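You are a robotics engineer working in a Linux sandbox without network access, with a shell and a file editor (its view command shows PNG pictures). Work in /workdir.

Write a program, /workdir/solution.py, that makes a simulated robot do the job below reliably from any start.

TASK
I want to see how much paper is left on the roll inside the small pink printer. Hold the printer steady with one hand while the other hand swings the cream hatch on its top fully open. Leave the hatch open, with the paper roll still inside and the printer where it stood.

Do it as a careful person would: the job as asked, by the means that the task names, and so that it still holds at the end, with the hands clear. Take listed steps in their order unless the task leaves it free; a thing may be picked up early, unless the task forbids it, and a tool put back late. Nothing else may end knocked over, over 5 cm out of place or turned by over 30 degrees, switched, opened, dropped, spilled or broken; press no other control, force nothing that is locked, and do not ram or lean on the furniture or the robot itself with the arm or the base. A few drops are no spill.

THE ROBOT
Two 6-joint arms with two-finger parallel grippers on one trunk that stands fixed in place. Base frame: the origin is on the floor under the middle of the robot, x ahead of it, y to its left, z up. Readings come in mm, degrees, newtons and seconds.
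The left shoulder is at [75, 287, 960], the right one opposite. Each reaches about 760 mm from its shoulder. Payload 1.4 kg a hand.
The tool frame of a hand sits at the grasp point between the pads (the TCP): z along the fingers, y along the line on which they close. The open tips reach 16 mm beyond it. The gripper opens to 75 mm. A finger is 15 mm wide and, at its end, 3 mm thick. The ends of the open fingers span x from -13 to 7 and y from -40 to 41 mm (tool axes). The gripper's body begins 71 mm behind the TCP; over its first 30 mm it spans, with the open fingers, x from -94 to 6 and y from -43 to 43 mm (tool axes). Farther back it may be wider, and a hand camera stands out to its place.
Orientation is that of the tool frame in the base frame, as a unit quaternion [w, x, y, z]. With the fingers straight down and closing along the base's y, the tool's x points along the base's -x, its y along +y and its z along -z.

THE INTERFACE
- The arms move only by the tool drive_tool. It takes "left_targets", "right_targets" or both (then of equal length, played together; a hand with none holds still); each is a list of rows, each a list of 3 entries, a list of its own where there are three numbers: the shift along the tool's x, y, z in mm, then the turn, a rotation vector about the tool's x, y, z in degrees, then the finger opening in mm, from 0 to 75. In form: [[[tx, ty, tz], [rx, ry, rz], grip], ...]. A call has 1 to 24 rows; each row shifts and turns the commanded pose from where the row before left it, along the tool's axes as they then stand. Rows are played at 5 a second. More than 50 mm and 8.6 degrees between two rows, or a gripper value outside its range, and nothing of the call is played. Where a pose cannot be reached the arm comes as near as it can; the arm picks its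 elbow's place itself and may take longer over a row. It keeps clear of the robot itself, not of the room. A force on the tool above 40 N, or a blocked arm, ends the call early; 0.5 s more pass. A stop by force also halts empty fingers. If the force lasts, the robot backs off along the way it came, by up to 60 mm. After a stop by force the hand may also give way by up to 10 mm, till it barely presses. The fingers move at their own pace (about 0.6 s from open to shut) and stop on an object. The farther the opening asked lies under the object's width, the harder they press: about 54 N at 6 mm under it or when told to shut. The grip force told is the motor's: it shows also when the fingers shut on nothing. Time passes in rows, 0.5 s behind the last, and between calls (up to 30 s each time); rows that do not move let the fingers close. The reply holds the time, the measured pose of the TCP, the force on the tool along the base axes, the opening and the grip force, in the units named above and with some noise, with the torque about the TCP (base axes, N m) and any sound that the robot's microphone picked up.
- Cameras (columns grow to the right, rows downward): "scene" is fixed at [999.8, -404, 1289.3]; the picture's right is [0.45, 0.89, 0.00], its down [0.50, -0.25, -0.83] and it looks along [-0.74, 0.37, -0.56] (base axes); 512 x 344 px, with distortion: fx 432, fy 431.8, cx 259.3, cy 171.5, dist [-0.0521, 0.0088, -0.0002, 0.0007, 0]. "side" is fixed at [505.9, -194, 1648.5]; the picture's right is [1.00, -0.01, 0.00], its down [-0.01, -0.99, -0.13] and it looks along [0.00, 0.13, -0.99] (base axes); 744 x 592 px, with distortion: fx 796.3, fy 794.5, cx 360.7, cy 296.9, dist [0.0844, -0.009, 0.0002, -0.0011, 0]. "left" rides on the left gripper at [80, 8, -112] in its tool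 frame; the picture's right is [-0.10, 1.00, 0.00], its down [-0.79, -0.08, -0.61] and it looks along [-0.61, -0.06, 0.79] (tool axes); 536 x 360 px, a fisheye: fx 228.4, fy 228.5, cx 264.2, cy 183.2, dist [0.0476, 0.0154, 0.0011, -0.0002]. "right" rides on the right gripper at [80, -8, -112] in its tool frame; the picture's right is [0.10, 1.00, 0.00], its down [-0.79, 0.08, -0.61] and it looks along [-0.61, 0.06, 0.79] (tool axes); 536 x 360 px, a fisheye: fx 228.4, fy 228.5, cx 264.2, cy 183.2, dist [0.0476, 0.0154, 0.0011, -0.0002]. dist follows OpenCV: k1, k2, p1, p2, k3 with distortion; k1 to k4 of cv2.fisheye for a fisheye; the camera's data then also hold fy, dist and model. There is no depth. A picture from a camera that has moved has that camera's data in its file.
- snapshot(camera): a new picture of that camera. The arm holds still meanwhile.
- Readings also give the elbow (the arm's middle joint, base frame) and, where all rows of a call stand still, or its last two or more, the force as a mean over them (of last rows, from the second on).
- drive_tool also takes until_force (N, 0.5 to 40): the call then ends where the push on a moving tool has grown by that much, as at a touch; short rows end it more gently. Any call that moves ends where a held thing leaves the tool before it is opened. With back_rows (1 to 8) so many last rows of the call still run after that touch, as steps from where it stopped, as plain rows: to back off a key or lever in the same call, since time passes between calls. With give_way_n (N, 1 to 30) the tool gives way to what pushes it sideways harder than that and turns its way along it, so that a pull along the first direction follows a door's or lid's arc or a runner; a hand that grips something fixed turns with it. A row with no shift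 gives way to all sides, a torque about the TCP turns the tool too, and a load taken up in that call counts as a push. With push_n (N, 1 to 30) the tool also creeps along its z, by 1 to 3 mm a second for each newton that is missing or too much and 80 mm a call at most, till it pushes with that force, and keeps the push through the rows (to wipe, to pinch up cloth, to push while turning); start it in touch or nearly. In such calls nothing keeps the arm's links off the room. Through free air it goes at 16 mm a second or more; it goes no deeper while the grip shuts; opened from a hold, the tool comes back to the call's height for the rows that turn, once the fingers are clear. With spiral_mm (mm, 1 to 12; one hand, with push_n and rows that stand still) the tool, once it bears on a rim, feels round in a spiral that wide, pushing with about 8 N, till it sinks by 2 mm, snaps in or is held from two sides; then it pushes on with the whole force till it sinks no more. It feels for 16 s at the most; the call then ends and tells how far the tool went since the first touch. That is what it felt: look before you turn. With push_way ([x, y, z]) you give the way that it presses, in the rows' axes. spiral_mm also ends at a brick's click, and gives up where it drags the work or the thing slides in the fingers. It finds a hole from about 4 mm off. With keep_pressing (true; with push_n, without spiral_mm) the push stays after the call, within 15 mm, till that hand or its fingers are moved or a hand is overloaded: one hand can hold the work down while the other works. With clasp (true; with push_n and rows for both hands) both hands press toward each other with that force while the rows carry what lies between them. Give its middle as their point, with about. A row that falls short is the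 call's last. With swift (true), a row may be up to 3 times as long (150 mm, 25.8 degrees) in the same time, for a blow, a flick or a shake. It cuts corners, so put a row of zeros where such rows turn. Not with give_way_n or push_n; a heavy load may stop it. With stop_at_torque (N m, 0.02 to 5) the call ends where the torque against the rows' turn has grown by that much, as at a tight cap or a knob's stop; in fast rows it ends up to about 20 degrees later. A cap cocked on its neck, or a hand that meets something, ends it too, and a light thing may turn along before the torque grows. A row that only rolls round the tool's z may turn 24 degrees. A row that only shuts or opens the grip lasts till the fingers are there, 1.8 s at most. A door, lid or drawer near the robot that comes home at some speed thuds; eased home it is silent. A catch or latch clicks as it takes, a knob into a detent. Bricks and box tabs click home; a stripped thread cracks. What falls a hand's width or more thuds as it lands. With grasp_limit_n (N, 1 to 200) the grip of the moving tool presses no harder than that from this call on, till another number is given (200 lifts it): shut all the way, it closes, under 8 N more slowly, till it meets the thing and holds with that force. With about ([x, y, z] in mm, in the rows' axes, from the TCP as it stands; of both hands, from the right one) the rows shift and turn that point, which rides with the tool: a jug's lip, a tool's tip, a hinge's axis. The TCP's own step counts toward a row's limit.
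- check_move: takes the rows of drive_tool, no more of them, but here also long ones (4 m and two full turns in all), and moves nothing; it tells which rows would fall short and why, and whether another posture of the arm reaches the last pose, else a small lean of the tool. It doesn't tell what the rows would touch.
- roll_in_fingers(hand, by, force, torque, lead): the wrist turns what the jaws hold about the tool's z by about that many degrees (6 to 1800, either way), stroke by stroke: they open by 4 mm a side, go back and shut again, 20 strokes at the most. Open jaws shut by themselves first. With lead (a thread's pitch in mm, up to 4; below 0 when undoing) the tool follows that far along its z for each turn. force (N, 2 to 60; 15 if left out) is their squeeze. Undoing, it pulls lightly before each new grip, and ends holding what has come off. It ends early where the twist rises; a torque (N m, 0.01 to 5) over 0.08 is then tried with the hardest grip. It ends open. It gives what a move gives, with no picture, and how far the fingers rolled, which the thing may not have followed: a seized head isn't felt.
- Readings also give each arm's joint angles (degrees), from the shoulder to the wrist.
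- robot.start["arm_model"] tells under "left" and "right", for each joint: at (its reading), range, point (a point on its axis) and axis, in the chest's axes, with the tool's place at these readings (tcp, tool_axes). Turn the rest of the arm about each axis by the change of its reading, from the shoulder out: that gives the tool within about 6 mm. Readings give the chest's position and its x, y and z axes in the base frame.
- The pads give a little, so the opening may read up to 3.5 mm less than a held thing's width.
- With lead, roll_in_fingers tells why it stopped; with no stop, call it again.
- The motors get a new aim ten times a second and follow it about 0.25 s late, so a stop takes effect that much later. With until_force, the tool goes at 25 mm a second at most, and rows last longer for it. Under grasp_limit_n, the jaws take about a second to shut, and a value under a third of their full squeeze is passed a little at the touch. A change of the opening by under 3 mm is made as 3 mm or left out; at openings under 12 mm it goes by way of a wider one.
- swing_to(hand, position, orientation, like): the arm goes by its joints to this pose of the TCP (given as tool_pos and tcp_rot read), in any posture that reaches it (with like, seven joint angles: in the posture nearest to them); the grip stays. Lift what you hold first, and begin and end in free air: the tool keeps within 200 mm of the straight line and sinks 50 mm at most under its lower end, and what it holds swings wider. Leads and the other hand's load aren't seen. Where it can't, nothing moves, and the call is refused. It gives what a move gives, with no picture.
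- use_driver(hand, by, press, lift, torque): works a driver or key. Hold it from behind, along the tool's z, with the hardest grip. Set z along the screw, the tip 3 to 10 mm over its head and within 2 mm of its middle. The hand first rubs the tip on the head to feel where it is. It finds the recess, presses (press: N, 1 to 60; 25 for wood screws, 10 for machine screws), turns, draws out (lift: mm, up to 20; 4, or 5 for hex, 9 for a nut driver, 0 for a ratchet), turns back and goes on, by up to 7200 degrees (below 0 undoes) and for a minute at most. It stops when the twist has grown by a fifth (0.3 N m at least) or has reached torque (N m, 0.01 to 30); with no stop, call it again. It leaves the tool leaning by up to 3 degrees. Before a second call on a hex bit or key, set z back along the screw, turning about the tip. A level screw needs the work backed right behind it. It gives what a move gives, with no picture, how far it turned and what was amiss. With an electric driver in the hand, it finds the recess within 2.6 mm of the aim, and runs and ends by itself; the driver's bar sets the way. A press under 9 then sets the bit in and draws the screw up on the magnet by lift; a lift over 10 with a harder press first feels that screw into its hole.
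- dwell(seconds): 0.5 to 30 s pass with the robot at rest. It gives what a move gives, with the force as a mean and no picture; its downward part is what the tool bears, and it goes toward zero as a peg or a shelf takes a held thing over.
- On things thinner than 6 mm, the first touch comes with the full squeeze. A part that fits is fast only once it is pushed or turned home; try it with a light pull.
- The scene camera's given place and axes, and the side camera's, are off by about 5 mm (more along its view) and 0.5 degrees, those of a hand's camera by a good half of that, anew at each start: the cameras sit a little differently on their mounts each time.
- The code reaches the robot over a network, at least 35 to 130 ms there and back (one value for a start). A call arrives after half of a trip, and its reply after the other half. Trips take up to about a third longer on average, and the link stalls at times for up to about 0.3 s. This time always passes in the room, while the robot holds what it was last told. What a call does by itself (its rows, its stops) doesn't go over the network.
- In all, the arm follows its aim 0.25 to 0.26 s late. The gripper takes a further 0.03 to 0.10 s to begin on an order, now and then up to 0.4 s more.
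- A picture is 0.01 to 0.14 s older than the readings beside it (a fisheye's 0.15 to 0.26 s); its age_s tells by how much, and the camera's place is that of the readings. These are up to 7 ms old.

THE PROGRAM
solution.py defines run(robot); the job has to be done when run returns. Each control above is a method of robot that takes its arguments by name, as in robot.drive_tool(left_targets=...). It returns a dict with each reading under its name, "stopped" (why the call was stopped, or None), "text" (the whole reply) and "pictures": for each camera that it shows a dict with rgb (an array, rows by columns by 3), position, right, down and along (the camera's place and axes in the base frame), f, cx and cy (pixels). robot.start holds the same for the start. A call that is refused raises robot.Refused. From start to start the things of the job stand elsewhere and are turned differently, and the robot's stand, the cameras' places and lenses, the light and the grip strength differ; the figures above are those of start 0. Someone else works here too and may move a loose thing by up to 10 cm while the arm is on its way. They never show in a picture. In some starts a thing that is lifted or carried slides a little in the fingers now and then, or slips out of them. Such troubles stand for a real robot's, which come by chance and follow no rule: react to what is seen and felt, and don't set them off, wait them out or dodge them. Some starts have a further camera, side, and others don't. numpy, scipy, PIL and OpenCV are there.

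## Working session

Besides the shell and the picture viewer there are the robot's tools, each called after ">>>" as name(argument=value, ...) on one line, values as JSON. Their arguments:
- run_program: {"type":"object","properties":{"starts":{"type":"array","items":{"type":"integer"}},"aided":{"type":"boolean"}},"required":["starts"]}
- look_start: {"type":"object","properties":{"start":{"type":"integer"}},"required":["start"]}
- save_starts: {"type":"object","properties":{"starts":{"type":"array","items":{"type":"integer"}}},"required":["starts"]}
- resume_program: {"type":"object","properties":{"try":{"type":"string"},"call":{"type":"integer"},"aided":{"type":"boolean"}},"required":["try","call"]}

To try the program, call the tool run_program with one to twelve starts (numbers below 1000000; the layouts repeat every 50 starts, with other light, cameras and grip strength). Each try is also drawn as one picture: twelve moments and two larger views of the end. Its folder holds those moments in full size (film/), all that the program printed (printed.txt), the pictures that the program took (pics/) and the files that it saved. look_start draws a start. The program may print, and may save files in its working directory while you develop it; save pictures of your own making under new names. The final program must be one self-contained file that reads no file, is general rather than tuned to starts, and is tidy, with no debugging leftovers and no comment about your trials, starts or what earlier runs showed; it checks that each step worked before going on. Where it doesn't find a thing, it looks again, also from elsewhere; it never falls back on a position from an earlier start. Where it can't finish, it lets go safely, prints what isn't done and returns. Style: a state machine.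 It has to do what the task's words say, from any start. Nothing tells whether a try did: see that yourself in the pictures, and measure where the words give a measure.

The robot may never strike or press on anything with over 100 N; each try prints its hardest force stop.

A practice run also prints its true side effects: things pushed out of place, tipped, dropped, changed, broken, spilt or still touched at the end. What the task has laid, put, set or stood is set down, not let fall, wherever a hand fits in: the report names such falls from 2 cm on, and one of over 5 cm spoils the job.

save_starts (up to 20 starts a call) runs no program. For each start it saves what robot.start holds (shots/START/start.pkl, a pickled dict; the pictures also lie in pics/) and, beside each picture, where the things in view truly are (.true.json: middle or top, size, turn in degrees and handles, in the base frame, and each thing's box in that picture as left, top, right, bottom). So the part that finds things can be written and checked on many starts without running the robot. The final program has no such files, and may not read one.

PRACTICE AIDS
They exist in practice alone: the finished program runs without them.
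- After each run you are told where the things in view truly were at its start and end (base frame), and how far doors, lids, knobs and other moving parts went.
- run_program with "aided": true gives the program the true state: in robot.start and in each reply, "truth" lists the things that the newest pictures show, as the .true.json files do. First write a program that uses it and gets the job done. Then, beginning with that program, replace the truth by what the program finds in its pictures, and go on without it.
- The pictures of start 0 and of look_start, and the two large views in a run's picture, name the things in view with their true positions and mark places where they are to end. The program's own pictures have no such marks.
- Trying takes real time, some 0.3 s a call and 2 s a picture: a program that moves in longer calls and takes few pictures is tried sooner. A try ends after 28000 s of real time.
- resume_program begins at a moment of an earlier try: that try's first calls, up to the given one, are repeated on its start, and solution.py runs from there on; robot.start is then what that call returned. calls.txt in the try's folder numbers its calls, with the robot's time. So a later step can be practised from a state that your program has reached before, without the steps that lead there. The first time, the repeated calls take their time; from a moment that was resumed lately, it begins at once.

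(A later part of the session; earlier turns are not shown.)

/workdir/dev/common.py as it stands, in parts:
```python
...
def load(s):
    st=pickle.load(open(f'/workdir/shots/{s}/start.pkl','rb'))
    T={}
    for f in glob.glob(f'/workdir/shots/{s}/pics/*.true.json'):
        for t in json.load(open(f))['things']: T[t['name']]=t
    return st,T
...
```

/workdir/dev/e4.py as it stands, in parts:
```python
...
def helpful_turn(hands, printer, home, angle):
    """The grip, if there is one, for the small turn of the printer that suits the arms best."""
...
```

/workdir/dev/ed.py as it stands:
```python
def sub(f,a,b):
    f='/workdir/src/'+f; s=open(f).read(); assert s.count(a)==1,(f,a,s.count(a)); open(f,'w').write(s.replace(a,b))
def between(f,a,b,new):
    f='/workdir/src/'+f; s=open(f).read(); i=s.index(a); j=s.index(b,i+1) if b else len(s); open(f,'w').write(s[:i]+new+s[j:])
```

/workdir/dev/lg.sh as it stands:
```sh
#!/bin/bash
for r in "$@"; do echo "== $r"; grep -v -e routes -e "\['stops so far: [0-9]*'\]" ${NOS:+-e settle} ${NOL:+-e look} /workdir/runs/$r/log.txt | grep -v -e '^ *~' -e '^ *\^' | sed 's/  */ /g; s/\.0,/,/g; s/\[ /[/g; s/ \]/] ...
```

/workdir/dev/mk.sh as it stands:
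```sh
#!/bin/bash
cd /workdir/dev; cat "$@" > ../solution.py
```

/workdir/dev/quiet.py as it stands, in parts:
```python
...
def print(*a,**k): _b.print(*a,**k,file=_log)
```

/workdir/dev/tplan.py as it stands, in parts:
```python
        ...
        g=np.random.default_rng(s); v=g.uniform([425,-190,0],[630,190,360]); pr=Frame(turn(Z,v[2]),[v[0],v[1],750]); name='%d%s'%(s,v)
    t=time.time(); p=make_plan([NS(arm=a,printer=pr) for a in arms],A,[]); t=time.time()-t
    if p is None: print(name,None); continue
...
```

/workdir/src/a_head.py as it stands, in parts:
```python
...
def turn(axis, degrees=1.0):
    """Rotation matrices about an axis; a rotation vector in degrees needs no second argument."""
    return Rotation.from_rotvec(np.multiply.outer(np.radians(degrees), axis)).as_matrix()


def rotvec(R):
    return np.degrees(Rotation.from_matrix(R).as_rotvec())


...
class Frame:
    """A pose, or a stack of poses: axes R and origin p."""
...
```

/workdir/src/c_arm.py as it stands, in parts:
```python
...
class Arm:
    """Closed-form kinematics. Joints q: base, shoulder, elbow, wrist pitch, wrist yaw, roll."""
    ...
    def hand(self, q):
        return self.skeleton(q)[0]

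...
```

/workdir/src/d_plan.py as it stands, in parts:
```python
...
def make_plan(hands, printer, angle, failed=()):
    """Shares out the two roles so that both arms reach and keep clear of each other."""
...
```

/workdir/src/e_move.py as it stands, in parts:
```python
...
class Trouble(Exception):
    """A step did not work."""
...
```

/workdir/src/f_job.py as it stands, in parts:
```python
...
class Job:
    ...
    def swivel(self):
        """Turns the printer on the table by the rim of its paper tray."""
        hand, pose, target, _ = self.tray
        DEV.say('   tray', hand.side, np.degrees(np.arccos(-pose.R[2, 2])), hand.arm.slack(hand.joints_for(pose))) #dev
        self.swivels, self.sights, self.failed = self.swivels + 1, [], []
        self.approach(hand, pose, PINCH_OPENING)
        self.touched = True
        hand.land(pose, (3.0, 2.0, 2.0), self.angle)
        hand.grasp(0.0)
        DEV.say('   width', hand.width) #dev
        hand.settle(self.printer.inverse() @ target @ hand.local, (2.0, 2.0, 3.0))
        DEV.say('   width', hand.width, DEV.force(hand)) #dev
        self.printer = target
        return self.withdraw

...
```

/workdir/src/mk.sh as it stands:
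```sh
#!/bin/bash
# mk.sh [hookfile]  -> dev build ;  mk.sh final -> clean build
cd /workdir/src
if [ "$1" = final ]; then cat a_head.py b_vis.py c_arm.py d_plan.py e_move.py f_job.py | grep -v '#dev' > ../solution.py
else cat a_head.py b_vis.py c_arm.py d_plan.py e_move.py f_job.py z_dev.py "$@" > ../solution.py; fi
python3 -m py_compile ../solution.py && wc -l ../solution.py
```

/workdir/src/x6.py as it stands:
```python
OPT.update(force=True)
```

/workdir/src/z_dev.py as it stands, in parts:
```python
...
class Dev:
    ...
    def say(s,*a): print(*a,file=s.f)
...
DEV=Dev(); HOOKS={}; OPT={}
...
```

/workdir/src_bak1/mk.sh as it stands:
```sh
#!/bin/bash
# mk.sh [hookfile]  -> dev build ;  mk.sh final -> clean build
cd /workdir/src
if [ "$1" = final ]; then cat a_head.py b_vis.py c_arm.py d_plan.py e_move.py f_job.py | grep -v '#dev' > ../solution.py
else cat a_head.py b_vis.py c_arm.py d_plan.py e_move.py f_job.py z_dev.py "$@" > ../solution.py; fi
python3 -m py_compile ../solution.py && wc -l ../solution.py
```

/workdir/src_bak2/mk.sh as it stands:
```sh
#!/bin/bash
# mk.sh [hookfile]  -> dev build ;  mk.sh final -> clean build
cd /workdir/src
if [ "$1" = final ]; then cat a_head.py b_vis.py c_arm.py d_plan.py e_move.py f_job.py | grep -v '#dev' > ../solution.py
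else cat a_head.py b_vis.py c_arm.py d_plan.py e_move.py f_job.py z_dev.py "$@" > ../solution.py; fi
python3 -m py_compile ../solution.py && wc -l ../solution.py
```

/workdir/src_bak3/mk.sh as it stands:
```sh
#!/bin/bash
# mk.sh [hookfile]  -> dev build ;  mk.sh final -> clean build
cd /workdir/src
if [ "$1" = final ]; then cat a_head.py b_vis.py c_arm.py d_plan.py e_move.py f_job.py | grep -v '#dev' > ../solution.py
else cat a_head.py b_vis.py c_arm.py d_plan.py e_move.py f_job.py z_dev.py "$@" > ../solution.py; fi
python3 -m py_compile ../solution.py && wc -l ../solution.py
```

>>> run_program(starts=[35,85], aided=true)

```text
start 35: the program ran to its end; ended at 148 s after 133 calls; force stops 0; side effects: none; picture: runs/029_start35/film.png
truly, at the start (base frame, mm): thermal printer middle [592.0, -196.0, 778.0], turned 2.0 degrees; thermal printer lid middle [590.0, -139.0, 805.0], turned to -0.0 degrees (shut 0.0, open 105.0); thermal printer design dial middle [565.0, -210.0, 807.0], turned to -0.0 degrees (shut -45.0, open 45.0); print key middle [593.0, -211.0, 802.0], slid to -0.0 (shut 0.0, open 2.0); thermal printer power switch middle [612.0, -212.0, 805.0], slid to 0.0 (shut 0.0, open 10.0)
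truly, at the end (base frame, mm): thermal printer middle [590.0, -195.0, 778.0], turned 2.0 degrees; thermal printer lid middle [587.0, -100.0, 831.0], turned to 105.0 degrees (shut 0.0, open 105.0); thermal printer design dial middle [562.0, -209.0, 807.0], turned to 0.0 degrees (shut -45.0, open 45.0); print key middle [590.0, -210.0, 802.0], slid to -0.0 (shut 0.0, open 2.0); thermal printer power switch middle [609.0, -211.0, 805.0], slid to 0.0 (shut 0.0, open 10.0); paper roll middle [587.0, -140.0, 779.0], turned 2.0 degrees
truly, parts that move: thermal printer lid turns from 0 (shut) to 105 (open) degrees: -0 at the start, -0 to 105 on the way, 105 at the end; thermal printer design dial turns from -45 (shut) to 45 (open) degrees: -0 at the start, -0 to -0 on the way, 0 at the end; print key slides from 0 (shut) to 2 (open) mm: -0 at the start, -0 to -0 on the way, -0 at the end; thermal printer power switch slides from 0 (shut) to 10 (open) mm: 0 at the start, 0 to 0 on the way, 0 at the end
Done: the hatch is fully open, the roll is inside and the printer is where it stood.

start 85: the program ran to its end; ended at 132 s after 119 calls; force stops 0; side effects: none; picture: runs/029_start85/film.png
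truly, at the start (base frame, mm): thermal printer middle [592.0, -196.0, 778.0], turned 2.0 degrees; thermal printer lid middle [590.0, -139.0, 805.0], turned to -0.0 degrees (shut 0.0, open 105.0); thermal printer design dial middle [565.0, -210.0, 807.0], turned to -0.0 degrees (shut -45.0, open 45.0); print key middle [593.0, -211.0, 802.0], slid to -0.0 (shut 0.0, open 2.0); thermal printer power switch middle [612.0, -212.0, 805.0], slid to 0.0 (shut 0.0, open 10.0)
truly, at the end (base frame, mm): thermal printer middle [589.0, -193.0, 778.0], turned 2.0 degrees; thermal printer lid middle [585.0, -98.0, 831.0], turned to 105.0 degrees (shut 0.0, open 105.0); thermal printer design dial middle [561.0, -207.0, 807.0], turned to 0.0 degrees (shut -45.0, open 45.0); print key middle [589.0, -208.0, 802.0], slid to -0.0 (shut 0.0, open 2.0); thermal printer power switch middle [609.0, -209.0, 805.0], slid to 0.0 (shut 0.0, open 10.0); paper roll middle [588.0, -131.0, 779.0], turned 2.0 degrees
truly, parts that move: thermal printer lid turns from 0 (shut) to 105 (open) degrees: -0 at the start, -0 to 105 on the way, 105 at the end; thermal printer design dial turns from -45 (shut) to 45 (open) degrees: -0 at the start, -0 to -0 on the way, 0 at the end; print key slides from 0 (shut) to 2 (open) mm: -0 at the start, -0 to -0 on the way, -0 at the end; thermal printer power switch slides from 0 (shut) to 10 (open) mm: 0 at the start, 0 to 0 on the way, 0 at the end
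Done: the hatch is fully open, the roll is inside and the printer is where it stood.
```

```bash
cd /workdir; dev/lg.sh 029_start85 | grep -v sight | awk '/STATE/{s=$2} s=="swivel"||!/look|settle/' | cut -c1-140; NOS=1 NOL=1 dev/lg.sh 029_start35 | grep -E "turn|plan|tray|angle|width"
```

```text
== 029_start85
STATE withdraw
STATE survey
 angle 2.3 False lid -0.0 d [0 0 0] 0 0
STATE choose
 turn -25 153 20
 plan right 90 (43, 43) 105.0 [-37. 9. -6. 64. 92.] cap 13 H 17 clear 8 room 29 slack 65 margin 38 apart 9 lens 113
 turn -15 150 20
 plan right 90 (43, 51) 105.0 [-37. 11. -28. 60. 83.] cap 13 H 15 clear 8 room 34 slack 65 margin 41 apart 10 lens 110
STATE swivel
 tray right 29.000000000000036 76.35115646927841
 #8 look r 0.88 d [-6.2 4.3 -11.7] 3 toe [-17. -91.3 136.9]
 #10 look r 0.89 d [-0.5 1.2 -0.6] 1 toe [-11.7 -85.4 90.6]
 #12 look r 0.79 d [1.4 1. -1.4] 0 toe [-7.3 -85.6 49.]
 #14 look r 0.67 d [2.7 1.2 2.8] 1 toe [-7.9 -85.8 25.2]
 settle [-1.2 -0.7 -0.3] [-0. 0.7 -0.1] [0. 0.5 0.1 -1.1 0.1 0.]
 #16 look r 0.62 d [0.1 -0.3 1.8] 2 toe [-2.6 -85.9 11.]
 settle [3.7 -0.5 0.8] [-0.4 -0.5 -0.] [-0.1 0.2 0.8 -1. 0.5 0.2]
 settle [1.8 0.1 -2.1] [0.2 -0.4 0.] [-0. -0.1 0.7 -0.2 0.3 0.1]
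 #19 look r 0.66 d [0.4 -1.5 0.2] 0 toe [1.8 -83.4 3.2]
 width 2.0
 settle [8.3 1.6 -0.9] [0.1 -1.5 1.3] [-0. -0.8 1.2 1.6 -0.4 1.2]
 settle [2.6 1.2 -0.8] [0.3 -0.5 -0.4] [-0.1 -1.1 1.4 2.2 -0.4 0.7]
 settle [-1.9 1.5 -1.3] [0.4 -0.1 -0.5] [-0.2 -0.8 0.5 2.9 -0.5 -0.]
 width 2.0 [-3.2 -0.2 3.2]
STATE withdraw
STATE survey
 angle 2.3 False lid -0.0 d [-14 3 0] -16 0
STATE choose
 plan right 90 (43, 51) 105.0 [-38. 10. -34. 58. 82.] cap 13 H 15 clear 8 room 33 slack 66 margin 37 apart 10 lens 114
STATE touch
STATE poise
STATE hold
STATE pinch
STATE unlatch
 #67 pull 13.0 ang 29.3 r 63.3 x 2.5 F [2. -1. 6.] w 27.4 | H [-2. 1. -13.] lid 29.7 d [-14 3 0] -16 0
STATE swing
 #71 pull -4.0 ang 60.5 r 61.5 x -0.1 F [-0. 2. 3.] w 27.2 | H [-2. 1. -13.] lid 58.8 d [-14 3 0] -16 0
 #73 pull -4.0 ang 87.6 r 63.1 x 0.6 F [-0. 4. 1.] w 27.2 | H [-2. 1. -13.] lid 86.7 d [-14 3 1] -16 0
 #75 pull -4.0 ang 97.9 r 63.0 x 1.2 F [-1. 3. 0.] w 27.4 | H [-2. 1. -13.] lid 97.1 d [-14 3 0] -16 0
 #77 pull -4.0 ang 103.3 r 63.8 x 1.5 F [-0. 4. -1.] w 27.4 | H [-2. 1. -13.] lid 103.3 d [-14 3 0] -16 0
 #79 pull -4.0 ang 105.7 r 62.6 x 1.4 F [0. 5. -1.] w 27.4 | H [-1. 1. -13.] lid 105.0 d [-14 3 0] -16 0
 #81 pull -6.5 ang 106.2 r 63.4 x 0.9 F [0. 7. -3.] w 27.4 | H [-1. 1. -13.] lid 105.0 d [-14 3 1] -16 0
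 #83 pull -9.0 ang 107.3 r 63.7 x 0.3 F [0. 10. -4.] w 27.4 | H [-1. 1. -13.] lid 105.0 d [-14 3 1] -16 0
STATE withdraw
STATE survey
 angle 105.0 True lid 105.0 d [-14 3 0] -16 0
STATE restore
STATE swivel
 tray right 29.000000000000036 110.23284155358131
 #96 look r 0.95 d [-8.1 2.4 -13.7] 4 toe [-12.3 -91.1 137.2]
 #98 look r 0.87 d [-0.5 0.8 0.3] 0 toe [-11.4 -85.9 87.3]
 #100 look r 0.80 d [2.6 0.9 0.6] 0 toe [-7.6 -84.6 49.7]
 #102 look r 0.72 d [2.1 0.5 0.2] 0 toe [-6.3 -84.7 27.6]
 settle [-2.7 0.7 -0.9] [-0. 0.2 0.4] [-0.3 0.9 -0.8 -0.3 -0.1 0.1]
 settle [0.9 -0.3 -0.3] [-0. -0.2 0.] [-0.2 0.9 -1. 0.1 -0.1 0.2]
 #105 look r 0.65 d [1.1 0.3 0.5] 0 toe [0.5 -85.5 10.3]
 settle [1.4 -0.1 2.9] [0. -0.3 0.4] [-0.2 1.1 -0.8 0. -0.3 0.6]
 settle [1.1 0. 0.5] [0. -0.1 -0.2] [-0.1 1.1 -0.6 0. -0.2 0.5]
 #108 look r 0.61 d [-0.5 0.7 -0.1] 0 toe [1.3 -85.5 5.7]
 width 2.0
 settle [-10.5 -1.1 0.5] [-0.3 2.2 -1.4] [-0.4 1.4 -0.6 -2.8 0.3 -1.3]
 settle [-1.1 1.8 1.7] [-0.2 0.4 1.3] [-0.5 1.3 0.2 -3.9 -0.3 -0.2]
 width 2.0 [4.4 0.8 -5.]
STATE withdraw
STATE survey
 angle 105.0 True lid 105.0 d [-3 3 0] 0 0
STATE restore
STATE report
clock 130.6 calls 119
 angle 0.1 False lid -0.0 d [0 0 0] 0 0
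 turn -25 155 20
 plan right 90 (36, 44) 105.0 [-39. 8. 3. 66. 95.] cap 13 H 19 clear 8 room 24 slack 66 margin 40 apart 10 lens 114
 turn -15 152 20
 plan right 90 (43, 51) 105.0 [-38. 12. -19. 60. 85.] cap 13 H 17 clear 8 room 37 slack 68 margin 44 apart 10 lens 114
 turn 25 120 16
 plan left -90 (62, 62) 105.0 [14. 6. 29. 57. 61.] cap 25 H 27 clear 5 room 12 slack 65 margin 42 apart 8 lens 96
 tray right 29.000000000000036 86.92774425252676
 width 2.0
 width 2.0 [-2.7 -0.4 2.7]
 angle 0.2 False lid -0.0 d [-12 0 0] -16 0
 plan right 90 (43, 51) 105.0 [-39. 12. -19. 60. 85.] cap 13 H 17 clear 8 room 37 slack 66 margin 44 apart 10 lens 114
 angle 105.0 True lid 105.0 d [-12 0 0] -16 0
 tray right 29.000000000000036 117.49871699822529
 width 2.0
 width 2.0 [2.9 1.1 -4.3]
 angle 105.0 True lid 105.0 d [-2 1 0] 0 0
```

View /workdir/runs/029_start85/film.png

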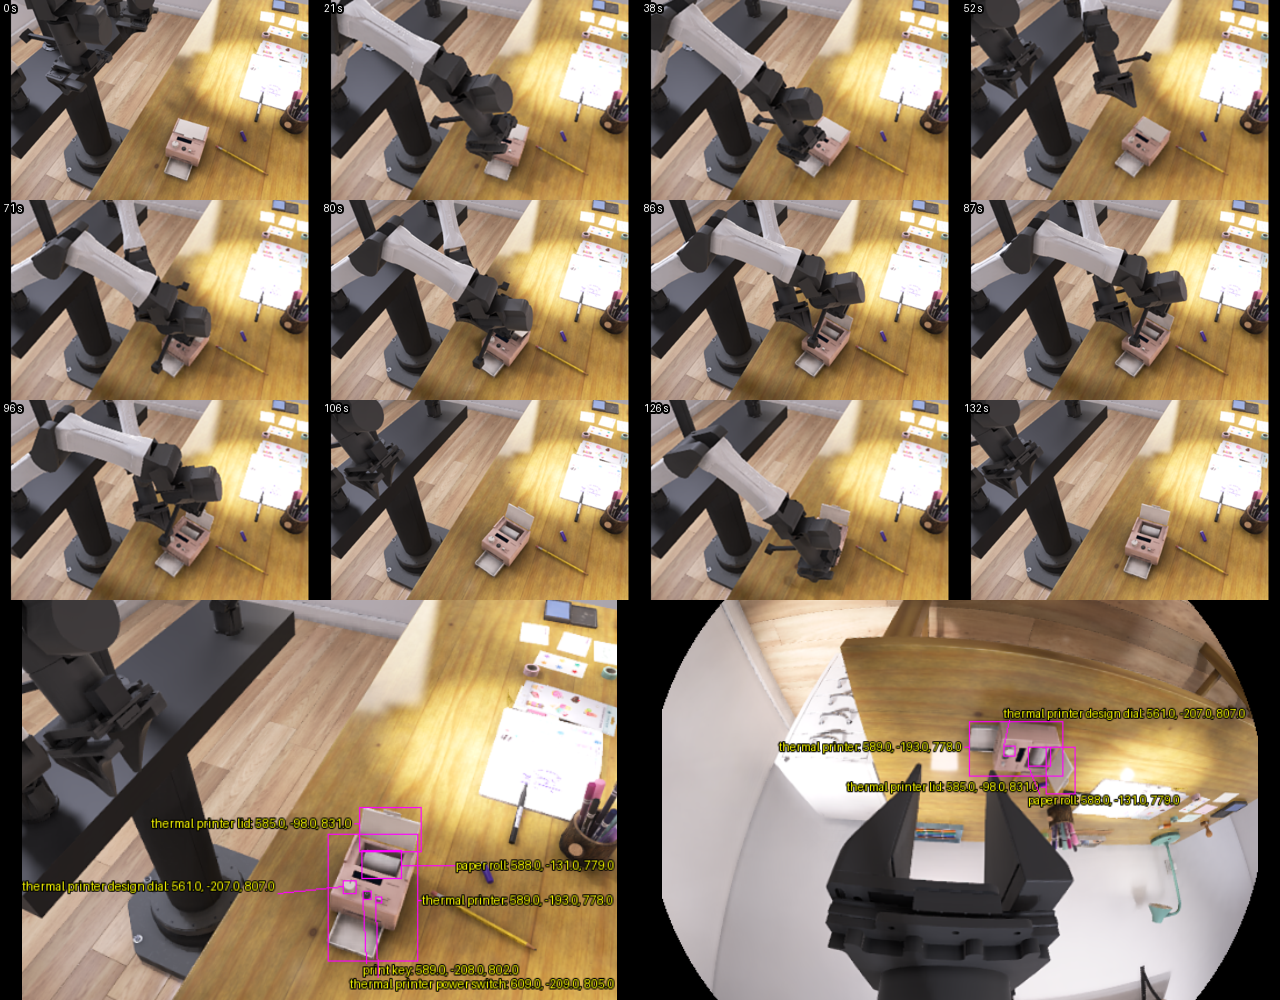

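```bash
cd /workdir/dev; cat > e5.py <<'E'
from ed import *
sub('f_job.py','''        DEV.say('   width', hand.width) #dev
''','''        if not 0.8 < hand.width < 4:
            raise Trouble("the fingers missed the tray's rim")
''')
E
PYTHONPATH=. python3 e5.py; cd ../src; ./mk.sh x6.py; cd ../dev
sed -i 's/make_plan(\[NS(arm=a,printer=pr) for a in arms\],A,\[\])/make_plan([NS(arm=a) for a in arms],pr,A)/' tplan.py
cat > tcov2.py <<'E'
import sys
from types import SimpleNamespace as NS
from common import load,frame
from multiprocessing import Pool
for f in ('a_head','c_arm','d_plan','z_dev'): exec(open(f'/workdir/src/{f}.py').read())
DEV.f=open('/dev/null','w')
st,T=load(35); H=[NS(arm=Arm(st,s)) for s in('left','right')]
def one(v):
    pr=Frame(turn(Z,v[2]),[v[0],v[1],750])
    if make_plan(H,pr,0): return 0
    g=helpful_turn(H,pr,pr,0)
    return 99 if g is None else round(rotvec(g.target.R@pr.R.T)[2])
g=np.random.default_rng(1); V=np.c_[g.uniform(570,630,70),g.uniform(-210,210,70),g.uniform(-180,180,70)].round()
with Pool() as p: S=np.array(p.map(one,V,1))
print((S==0).sum(),np.c_[V,S][S!=0].astype(int).tolist())
E
OMP_NUM_THREADS=1 timeout 570 python3 tcov2.py
```

```text
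1425 ../solution.pymultiprocessing.pool.RemoteTraceback: 
"""
Traceback (most recent call last):
  File "/workdir/dev/tcov2.py", line 11, in one
    g=helpful_turn(H,pr,pr,0)
  File "<string>", line 245, in helpful_turn
  File "<string>", line 38, in plan
AttributeError: 'types.SimpleNamespace' object has no attribute 'side'
"""

The above exception was the direct cause of the following exception:

Traceback (most recent call last):
  File "/workdir/dev/tcov2.py", line 14, in <module>
    with Pool() as p: S=np.array(p.map(one,V,1))
                                 ~~~~~^^^^^^^^^
AttributeError: 'types.SimpleNamespace' object has no attribute 'side'
```

>>> run_program(starts=[251,259,265,296], aided=true)

```text
start 251: the program ran to its end; ended at 201 s after 182 calls; force stops 0; side effects: none; picture: runs/030_start251/film.png
truly, at the start (base frame, mm): thermal printer middle [568.0, -89.0, 778.0], turned -169.0 degrees; thermal printer lid middle [578.0, -145.0, 805.0], turned to -0.0 degrees (shut 0.0, open 105.0); thermal printer power switch middle [546.0, -75.0, 805.0], slid to 0.0 (shut 0.0, open 10.0); print key middle [565.0, -74.0, 802.0], slid to -0.0 (shut 0.0, open 2.0); thermal printer design dial middle [593.0, -71.0, 807.0], turned to -0.0 degrees (shut -45.0, open 45.0)
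truly, at the end (base frame, mm): thermal printer middle [564.0, -88.0, 778.0], turned -170.0 degrees; thermal printer lid middle [580.0, -182.0, 831.0], turned to 105.0 degrees (shut 0.0, open 105.0); thermal printer power switch middle [542.0, -75.0, 805.0], slid to 0.0 (shut 0.0, open 10.0); paper roll middle [575.0, -142.0, 779.0], turned -169.0 degrees; print key middle [561.0, -73.0, 802.0], slid to -0.0 (shut 0.0, open 2.0); thermal printer design dial middle [589.0, -70.0, 807.0], turned to -0.0 degrees (shut -45.0, open 45.0)
truly, parts that move: thermal printer lid turns from 0 (shut) to 105 (open) degrees: -0 at the start, -0 to 105 on the way, 105 at the end; thermal printer power switch slides from 0 (shut) to 10 (open) mm: 0 at the start, 0 to 0 on the way, 0 at the end; print key slides from 0 (shut) to 2 (open) mm: -0 at the start, -0 to -0 on the way, -0 at the end; thermal printer design dial turns from -45 (shut) to 45 (open) degrees: -0 at the start, -0 to -0 on the way, -0 at the end; october page turns from 0 (shut) to 178 (open) degrees: -0 at the start, -0 to -0 on the way, -0 at the end; blank page turns from 0 (shut) to 178 (open) degrees: -0 at the start, -0 to -0 on the way, -0 at the end; tracker page turns from 0 (shut) to 124 (open) degrees: -0.3 at the start, -0.3 to -0.3 on the way, -0.3 at the end; tracker page fold turns from 0 (shut) to 60 (open) degrees: 0 at the start, 0 to 0 on the way, 0 at the end
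Step unlatch failed: a move of the left arm ended early: stopped in row 2 (left hand): the arm was blocked; the commanded pose is now the measured one.
Done: the hatch is fully open, the roll is inside and the printer is where it stood.

start 259: the program ran to its end; ended at 156 s after 132 calls; force stops 0; side effects: none; picture: runs/030_start259/film.png
truly, at the start (base frame, mm): thermal printer middle [550.0, 109.0, 778.0], turned -21.0 degrees; thermal printer lid middle [571.0, 162.0, 805.0], turned to -0.0 degrees (shut 0.0, open 105.0); thermal printer design dial middle [519.0, 107.0, 807.0], turned to -0.0 degrees (shut -45.0, open 45.0); print key middle [544.0, 95.0, 802.0], slid to -0.0 (shut 0.0, open 2.0); thermal printer power switch middle [561.0, 86.0, 805.0], slid to 0.0 (shut 0.0, open 10.0)
truly, at the end (base frame, mm): thermal printer middle [545.0, 113.0, 778.0], turned -20.0 degrees; thermal printer lid middle [577.0, 202.0, 831.0], turned to 105.0 degrees (shut 0.0, open 105.0); thermal printer design dial middle [514.0, 110.0, 807.0], turned to -0.0 degrees (shut -45.0, open 45.0); print key middle [540.0, 99.0, 802.0], slid to -0.0 (shut 0.0, open 2.0); paper roll middle [569.0, 169.0, 779.0], turned -20.0 degrees; thermal printer power switch middle [557.0, 90.0, 805.0], slid to 0.0 (shut 0.0, open 10.0)
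truly, parts that move: thermal printer lid turns from 0 (shut) to 105 (open) degrees: -0 at the start, -0 to 105 on the way, 105 at the end; thermal printer design dial turns from -45 (shut) to 45 (open) degrees: -0 at the start, -0 to -0 on the way, -0 at the end; print key slides from 0 (shut) to 2 (open) mm: -0 at the start, -0 to -0 on the way, -0 at the end; thermal printer power switch slides from 0 (shut) to 10 (open) mm: 0 at the start, 0 to 0 on the way, 0 at the end; october page turns from 0 (shut) to 178 (open) degrees: -0 at the start, -0 to -0 on the way, -0 at the end; blank page turns from 0 (shut) to 178 (open) degrees: -0 at the start, -0 to -0 on the way, -0 at the end; tracker page turns from 0 (shut) to 124 (open) degrees: -0.3 at the start, -0.3 to -0.3 on the way, -0.3 at the end; tracker page fold turns from 0 (shut) to 60 (open) degrees: 0 at the start, 0 to 0 on the way, 0 at the end
Done: the hatch is fully open, the roll is inside and the printer is where it stood.

start 265: the program ran to its end; ended at 166 s after 135 calls; force stops 0; side effects: none; picture: runs/030_start265/film.png
truly, at the start (base frame, mm): thermal printer middle [591.0, 69.0, 778.0], turned -53.0 degrees; thermal printer lid middle [636.0, 103.0, 805.0], turned to -0.0 degrees (shut 0.0, open 105.0); thermal printer design dial middle [563.0, 83.0, 807.0], turned to -0.0 degrees (shut -45.0, open 45.0); print key middle [579.0, 60.0, 802.0], slid to -0.0 (shut 0.0, open 2.0); thermal printer power switch middle [589.0, 43.0, 805.0], slid to 0.0 (shut 0.0, open 10.0)
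truly, at the end (base frame, mm): thermal printer middle [594.0, 72.0, 778.0], turned -54.0 degrees; thermal printer lid middle [670.0, 128.0, 831.0], turned to 105.0 degrees (shut 0.0, open 105.0); thermal printer design dial middle [567.0, 86.0, 807.0], turned to 0.0 degrees (shut -45.0, open 45.0); print key middle [582.0, 63.0, 802.0], slid to -0.0 (shut 0.0, open 2.0)
truly, parts that move: thermal printer lid turns from 0 (shut) to 105 (open) degrees: -0 at the start, -0 to 105 on the way, 105 at the end; thermal printer design dial turns from -45 (shut) to 45 (open) degrees: -0 at the start, -0 to -0 on the way, 0 at the end; print key slides from 0 (shut) to 2 (open) mm: -0 at the start, -0 to -0 on the way, -0 at the end; thermal printer power switch slides from 0 (shut) to 10 (open) mm: 0 at the start, 0 to 0 on the way, 0 at the end; october page turns from 0 (shut) to 178 (open) degrees: -0 at the start, -0 to -0 on the way, -0 at the end; blank page turns from 0 (shut) to 178 (open) degrees: -0 at the start, -0 to -0 on the way, -0 at the end
Done: the hatch is fully open, the roll is inside and the printer is where it stood.

start 296: the program ran to its end; ended at 160 s after 136 calls; force stops 0; side effects: none; picture: runs/030_start296/film.png
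truly, at the start (base frame, mm): thermal printer middle [417.0, 32.0, 778.0], turned -1.0 degrees; thermal printer lid middle [417.0, 89.0, 805.0], turned to -0.0 degrees (shut 0.0, open 105.0); thermal printer design dial middle [389.0, 19.0, 807.0], turned to -0.0 degrees (shut -45.0, open 45.0); print key middle [416.0, 17.0, 802.0], slid to -0.0 (shut 0.0, open 2.0); thermal printer power switch middle [435.0, 15.0, 805.0], slid to 0.0 (shut 0.0, open 10.0)
truly, at the end (base frame, mm): thermal printer middle [418.0, 32.0, 778.0], turned -1.0 degrees; thermal printer lid middle [420.0, 127.0, 831.0], turned to 105.0 degrees (shut 0.0, open 105.0); paper roll middle [422.0, 88.0, 779.0], turned -4.0 degrees; thermal printer design dial middle [389.0, 20.0, 807.0], turned to -0.0 degrees (shut -45.0, open 45.0); print key middle [417.0, 17.0, 802.0], slid to -0.0 (shut 0.0, open 2.0); thermal printer power switch middle [436.0, 15.0, 805.0], slid to 0.0 (shut 0.0, open 10.0)
truly, parts that move: thermal printer lid turns from 0 (shut) to 105 (open) degrees: -0 at the start, -0 to 105 on the way, 105 at the end; thermal printer design dial turns from -45 (shut) to 45 (open) degrees: -0 at the start, -0 to -0 on the way, -0 at the end; print key slides from 0 (shut) to 2 (open) mm: -0 at the start, -0 to -0 on the way, -0 at the end; thermal printer power switch slides from 0 (shut) to 10 (open) mm: 0 at the start, 0 to 0 on the way, 0 at the end; october page turns from 0 (shut) to 178 (open) degrees: -0 at the start, -0 to -0 on the way, -0 at the end; blank page turns from 0 (shut) to 178 (open) degrees: -0 at the start, -0 to -0 on the way, -0 at the end; tracker page turns from 0 (shut) to 124 (open) degrees: -0.3 at the start, -0.3 to -0.3 on the way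, -0.3 at the end
Done: the hatch is fully open, the roll is inside and the printer is where it stood.
```

```bash
cd /workdir/src; ./mk.sh final; cd ..; wc -l solution.py; grep -n -i -E "DEV|OPT|truth" solution.py; awk 'length>120' solution.py | head; python -m pyflakes solution.py 2>&1 | head
```

```text
1342 ../solution.py
1342 solution.py
669:def optimise(rate, low, high):
788:    values, score = optimise(rate, [-34, -30, 10, -180], [34, 210, 70, 180])
826:    values, score = optimise(rate, [-39, -2, heading - 110, 15, -125], [39, 18, heading + 110, 70, 125])
python3.13: No module named pyflakes
```

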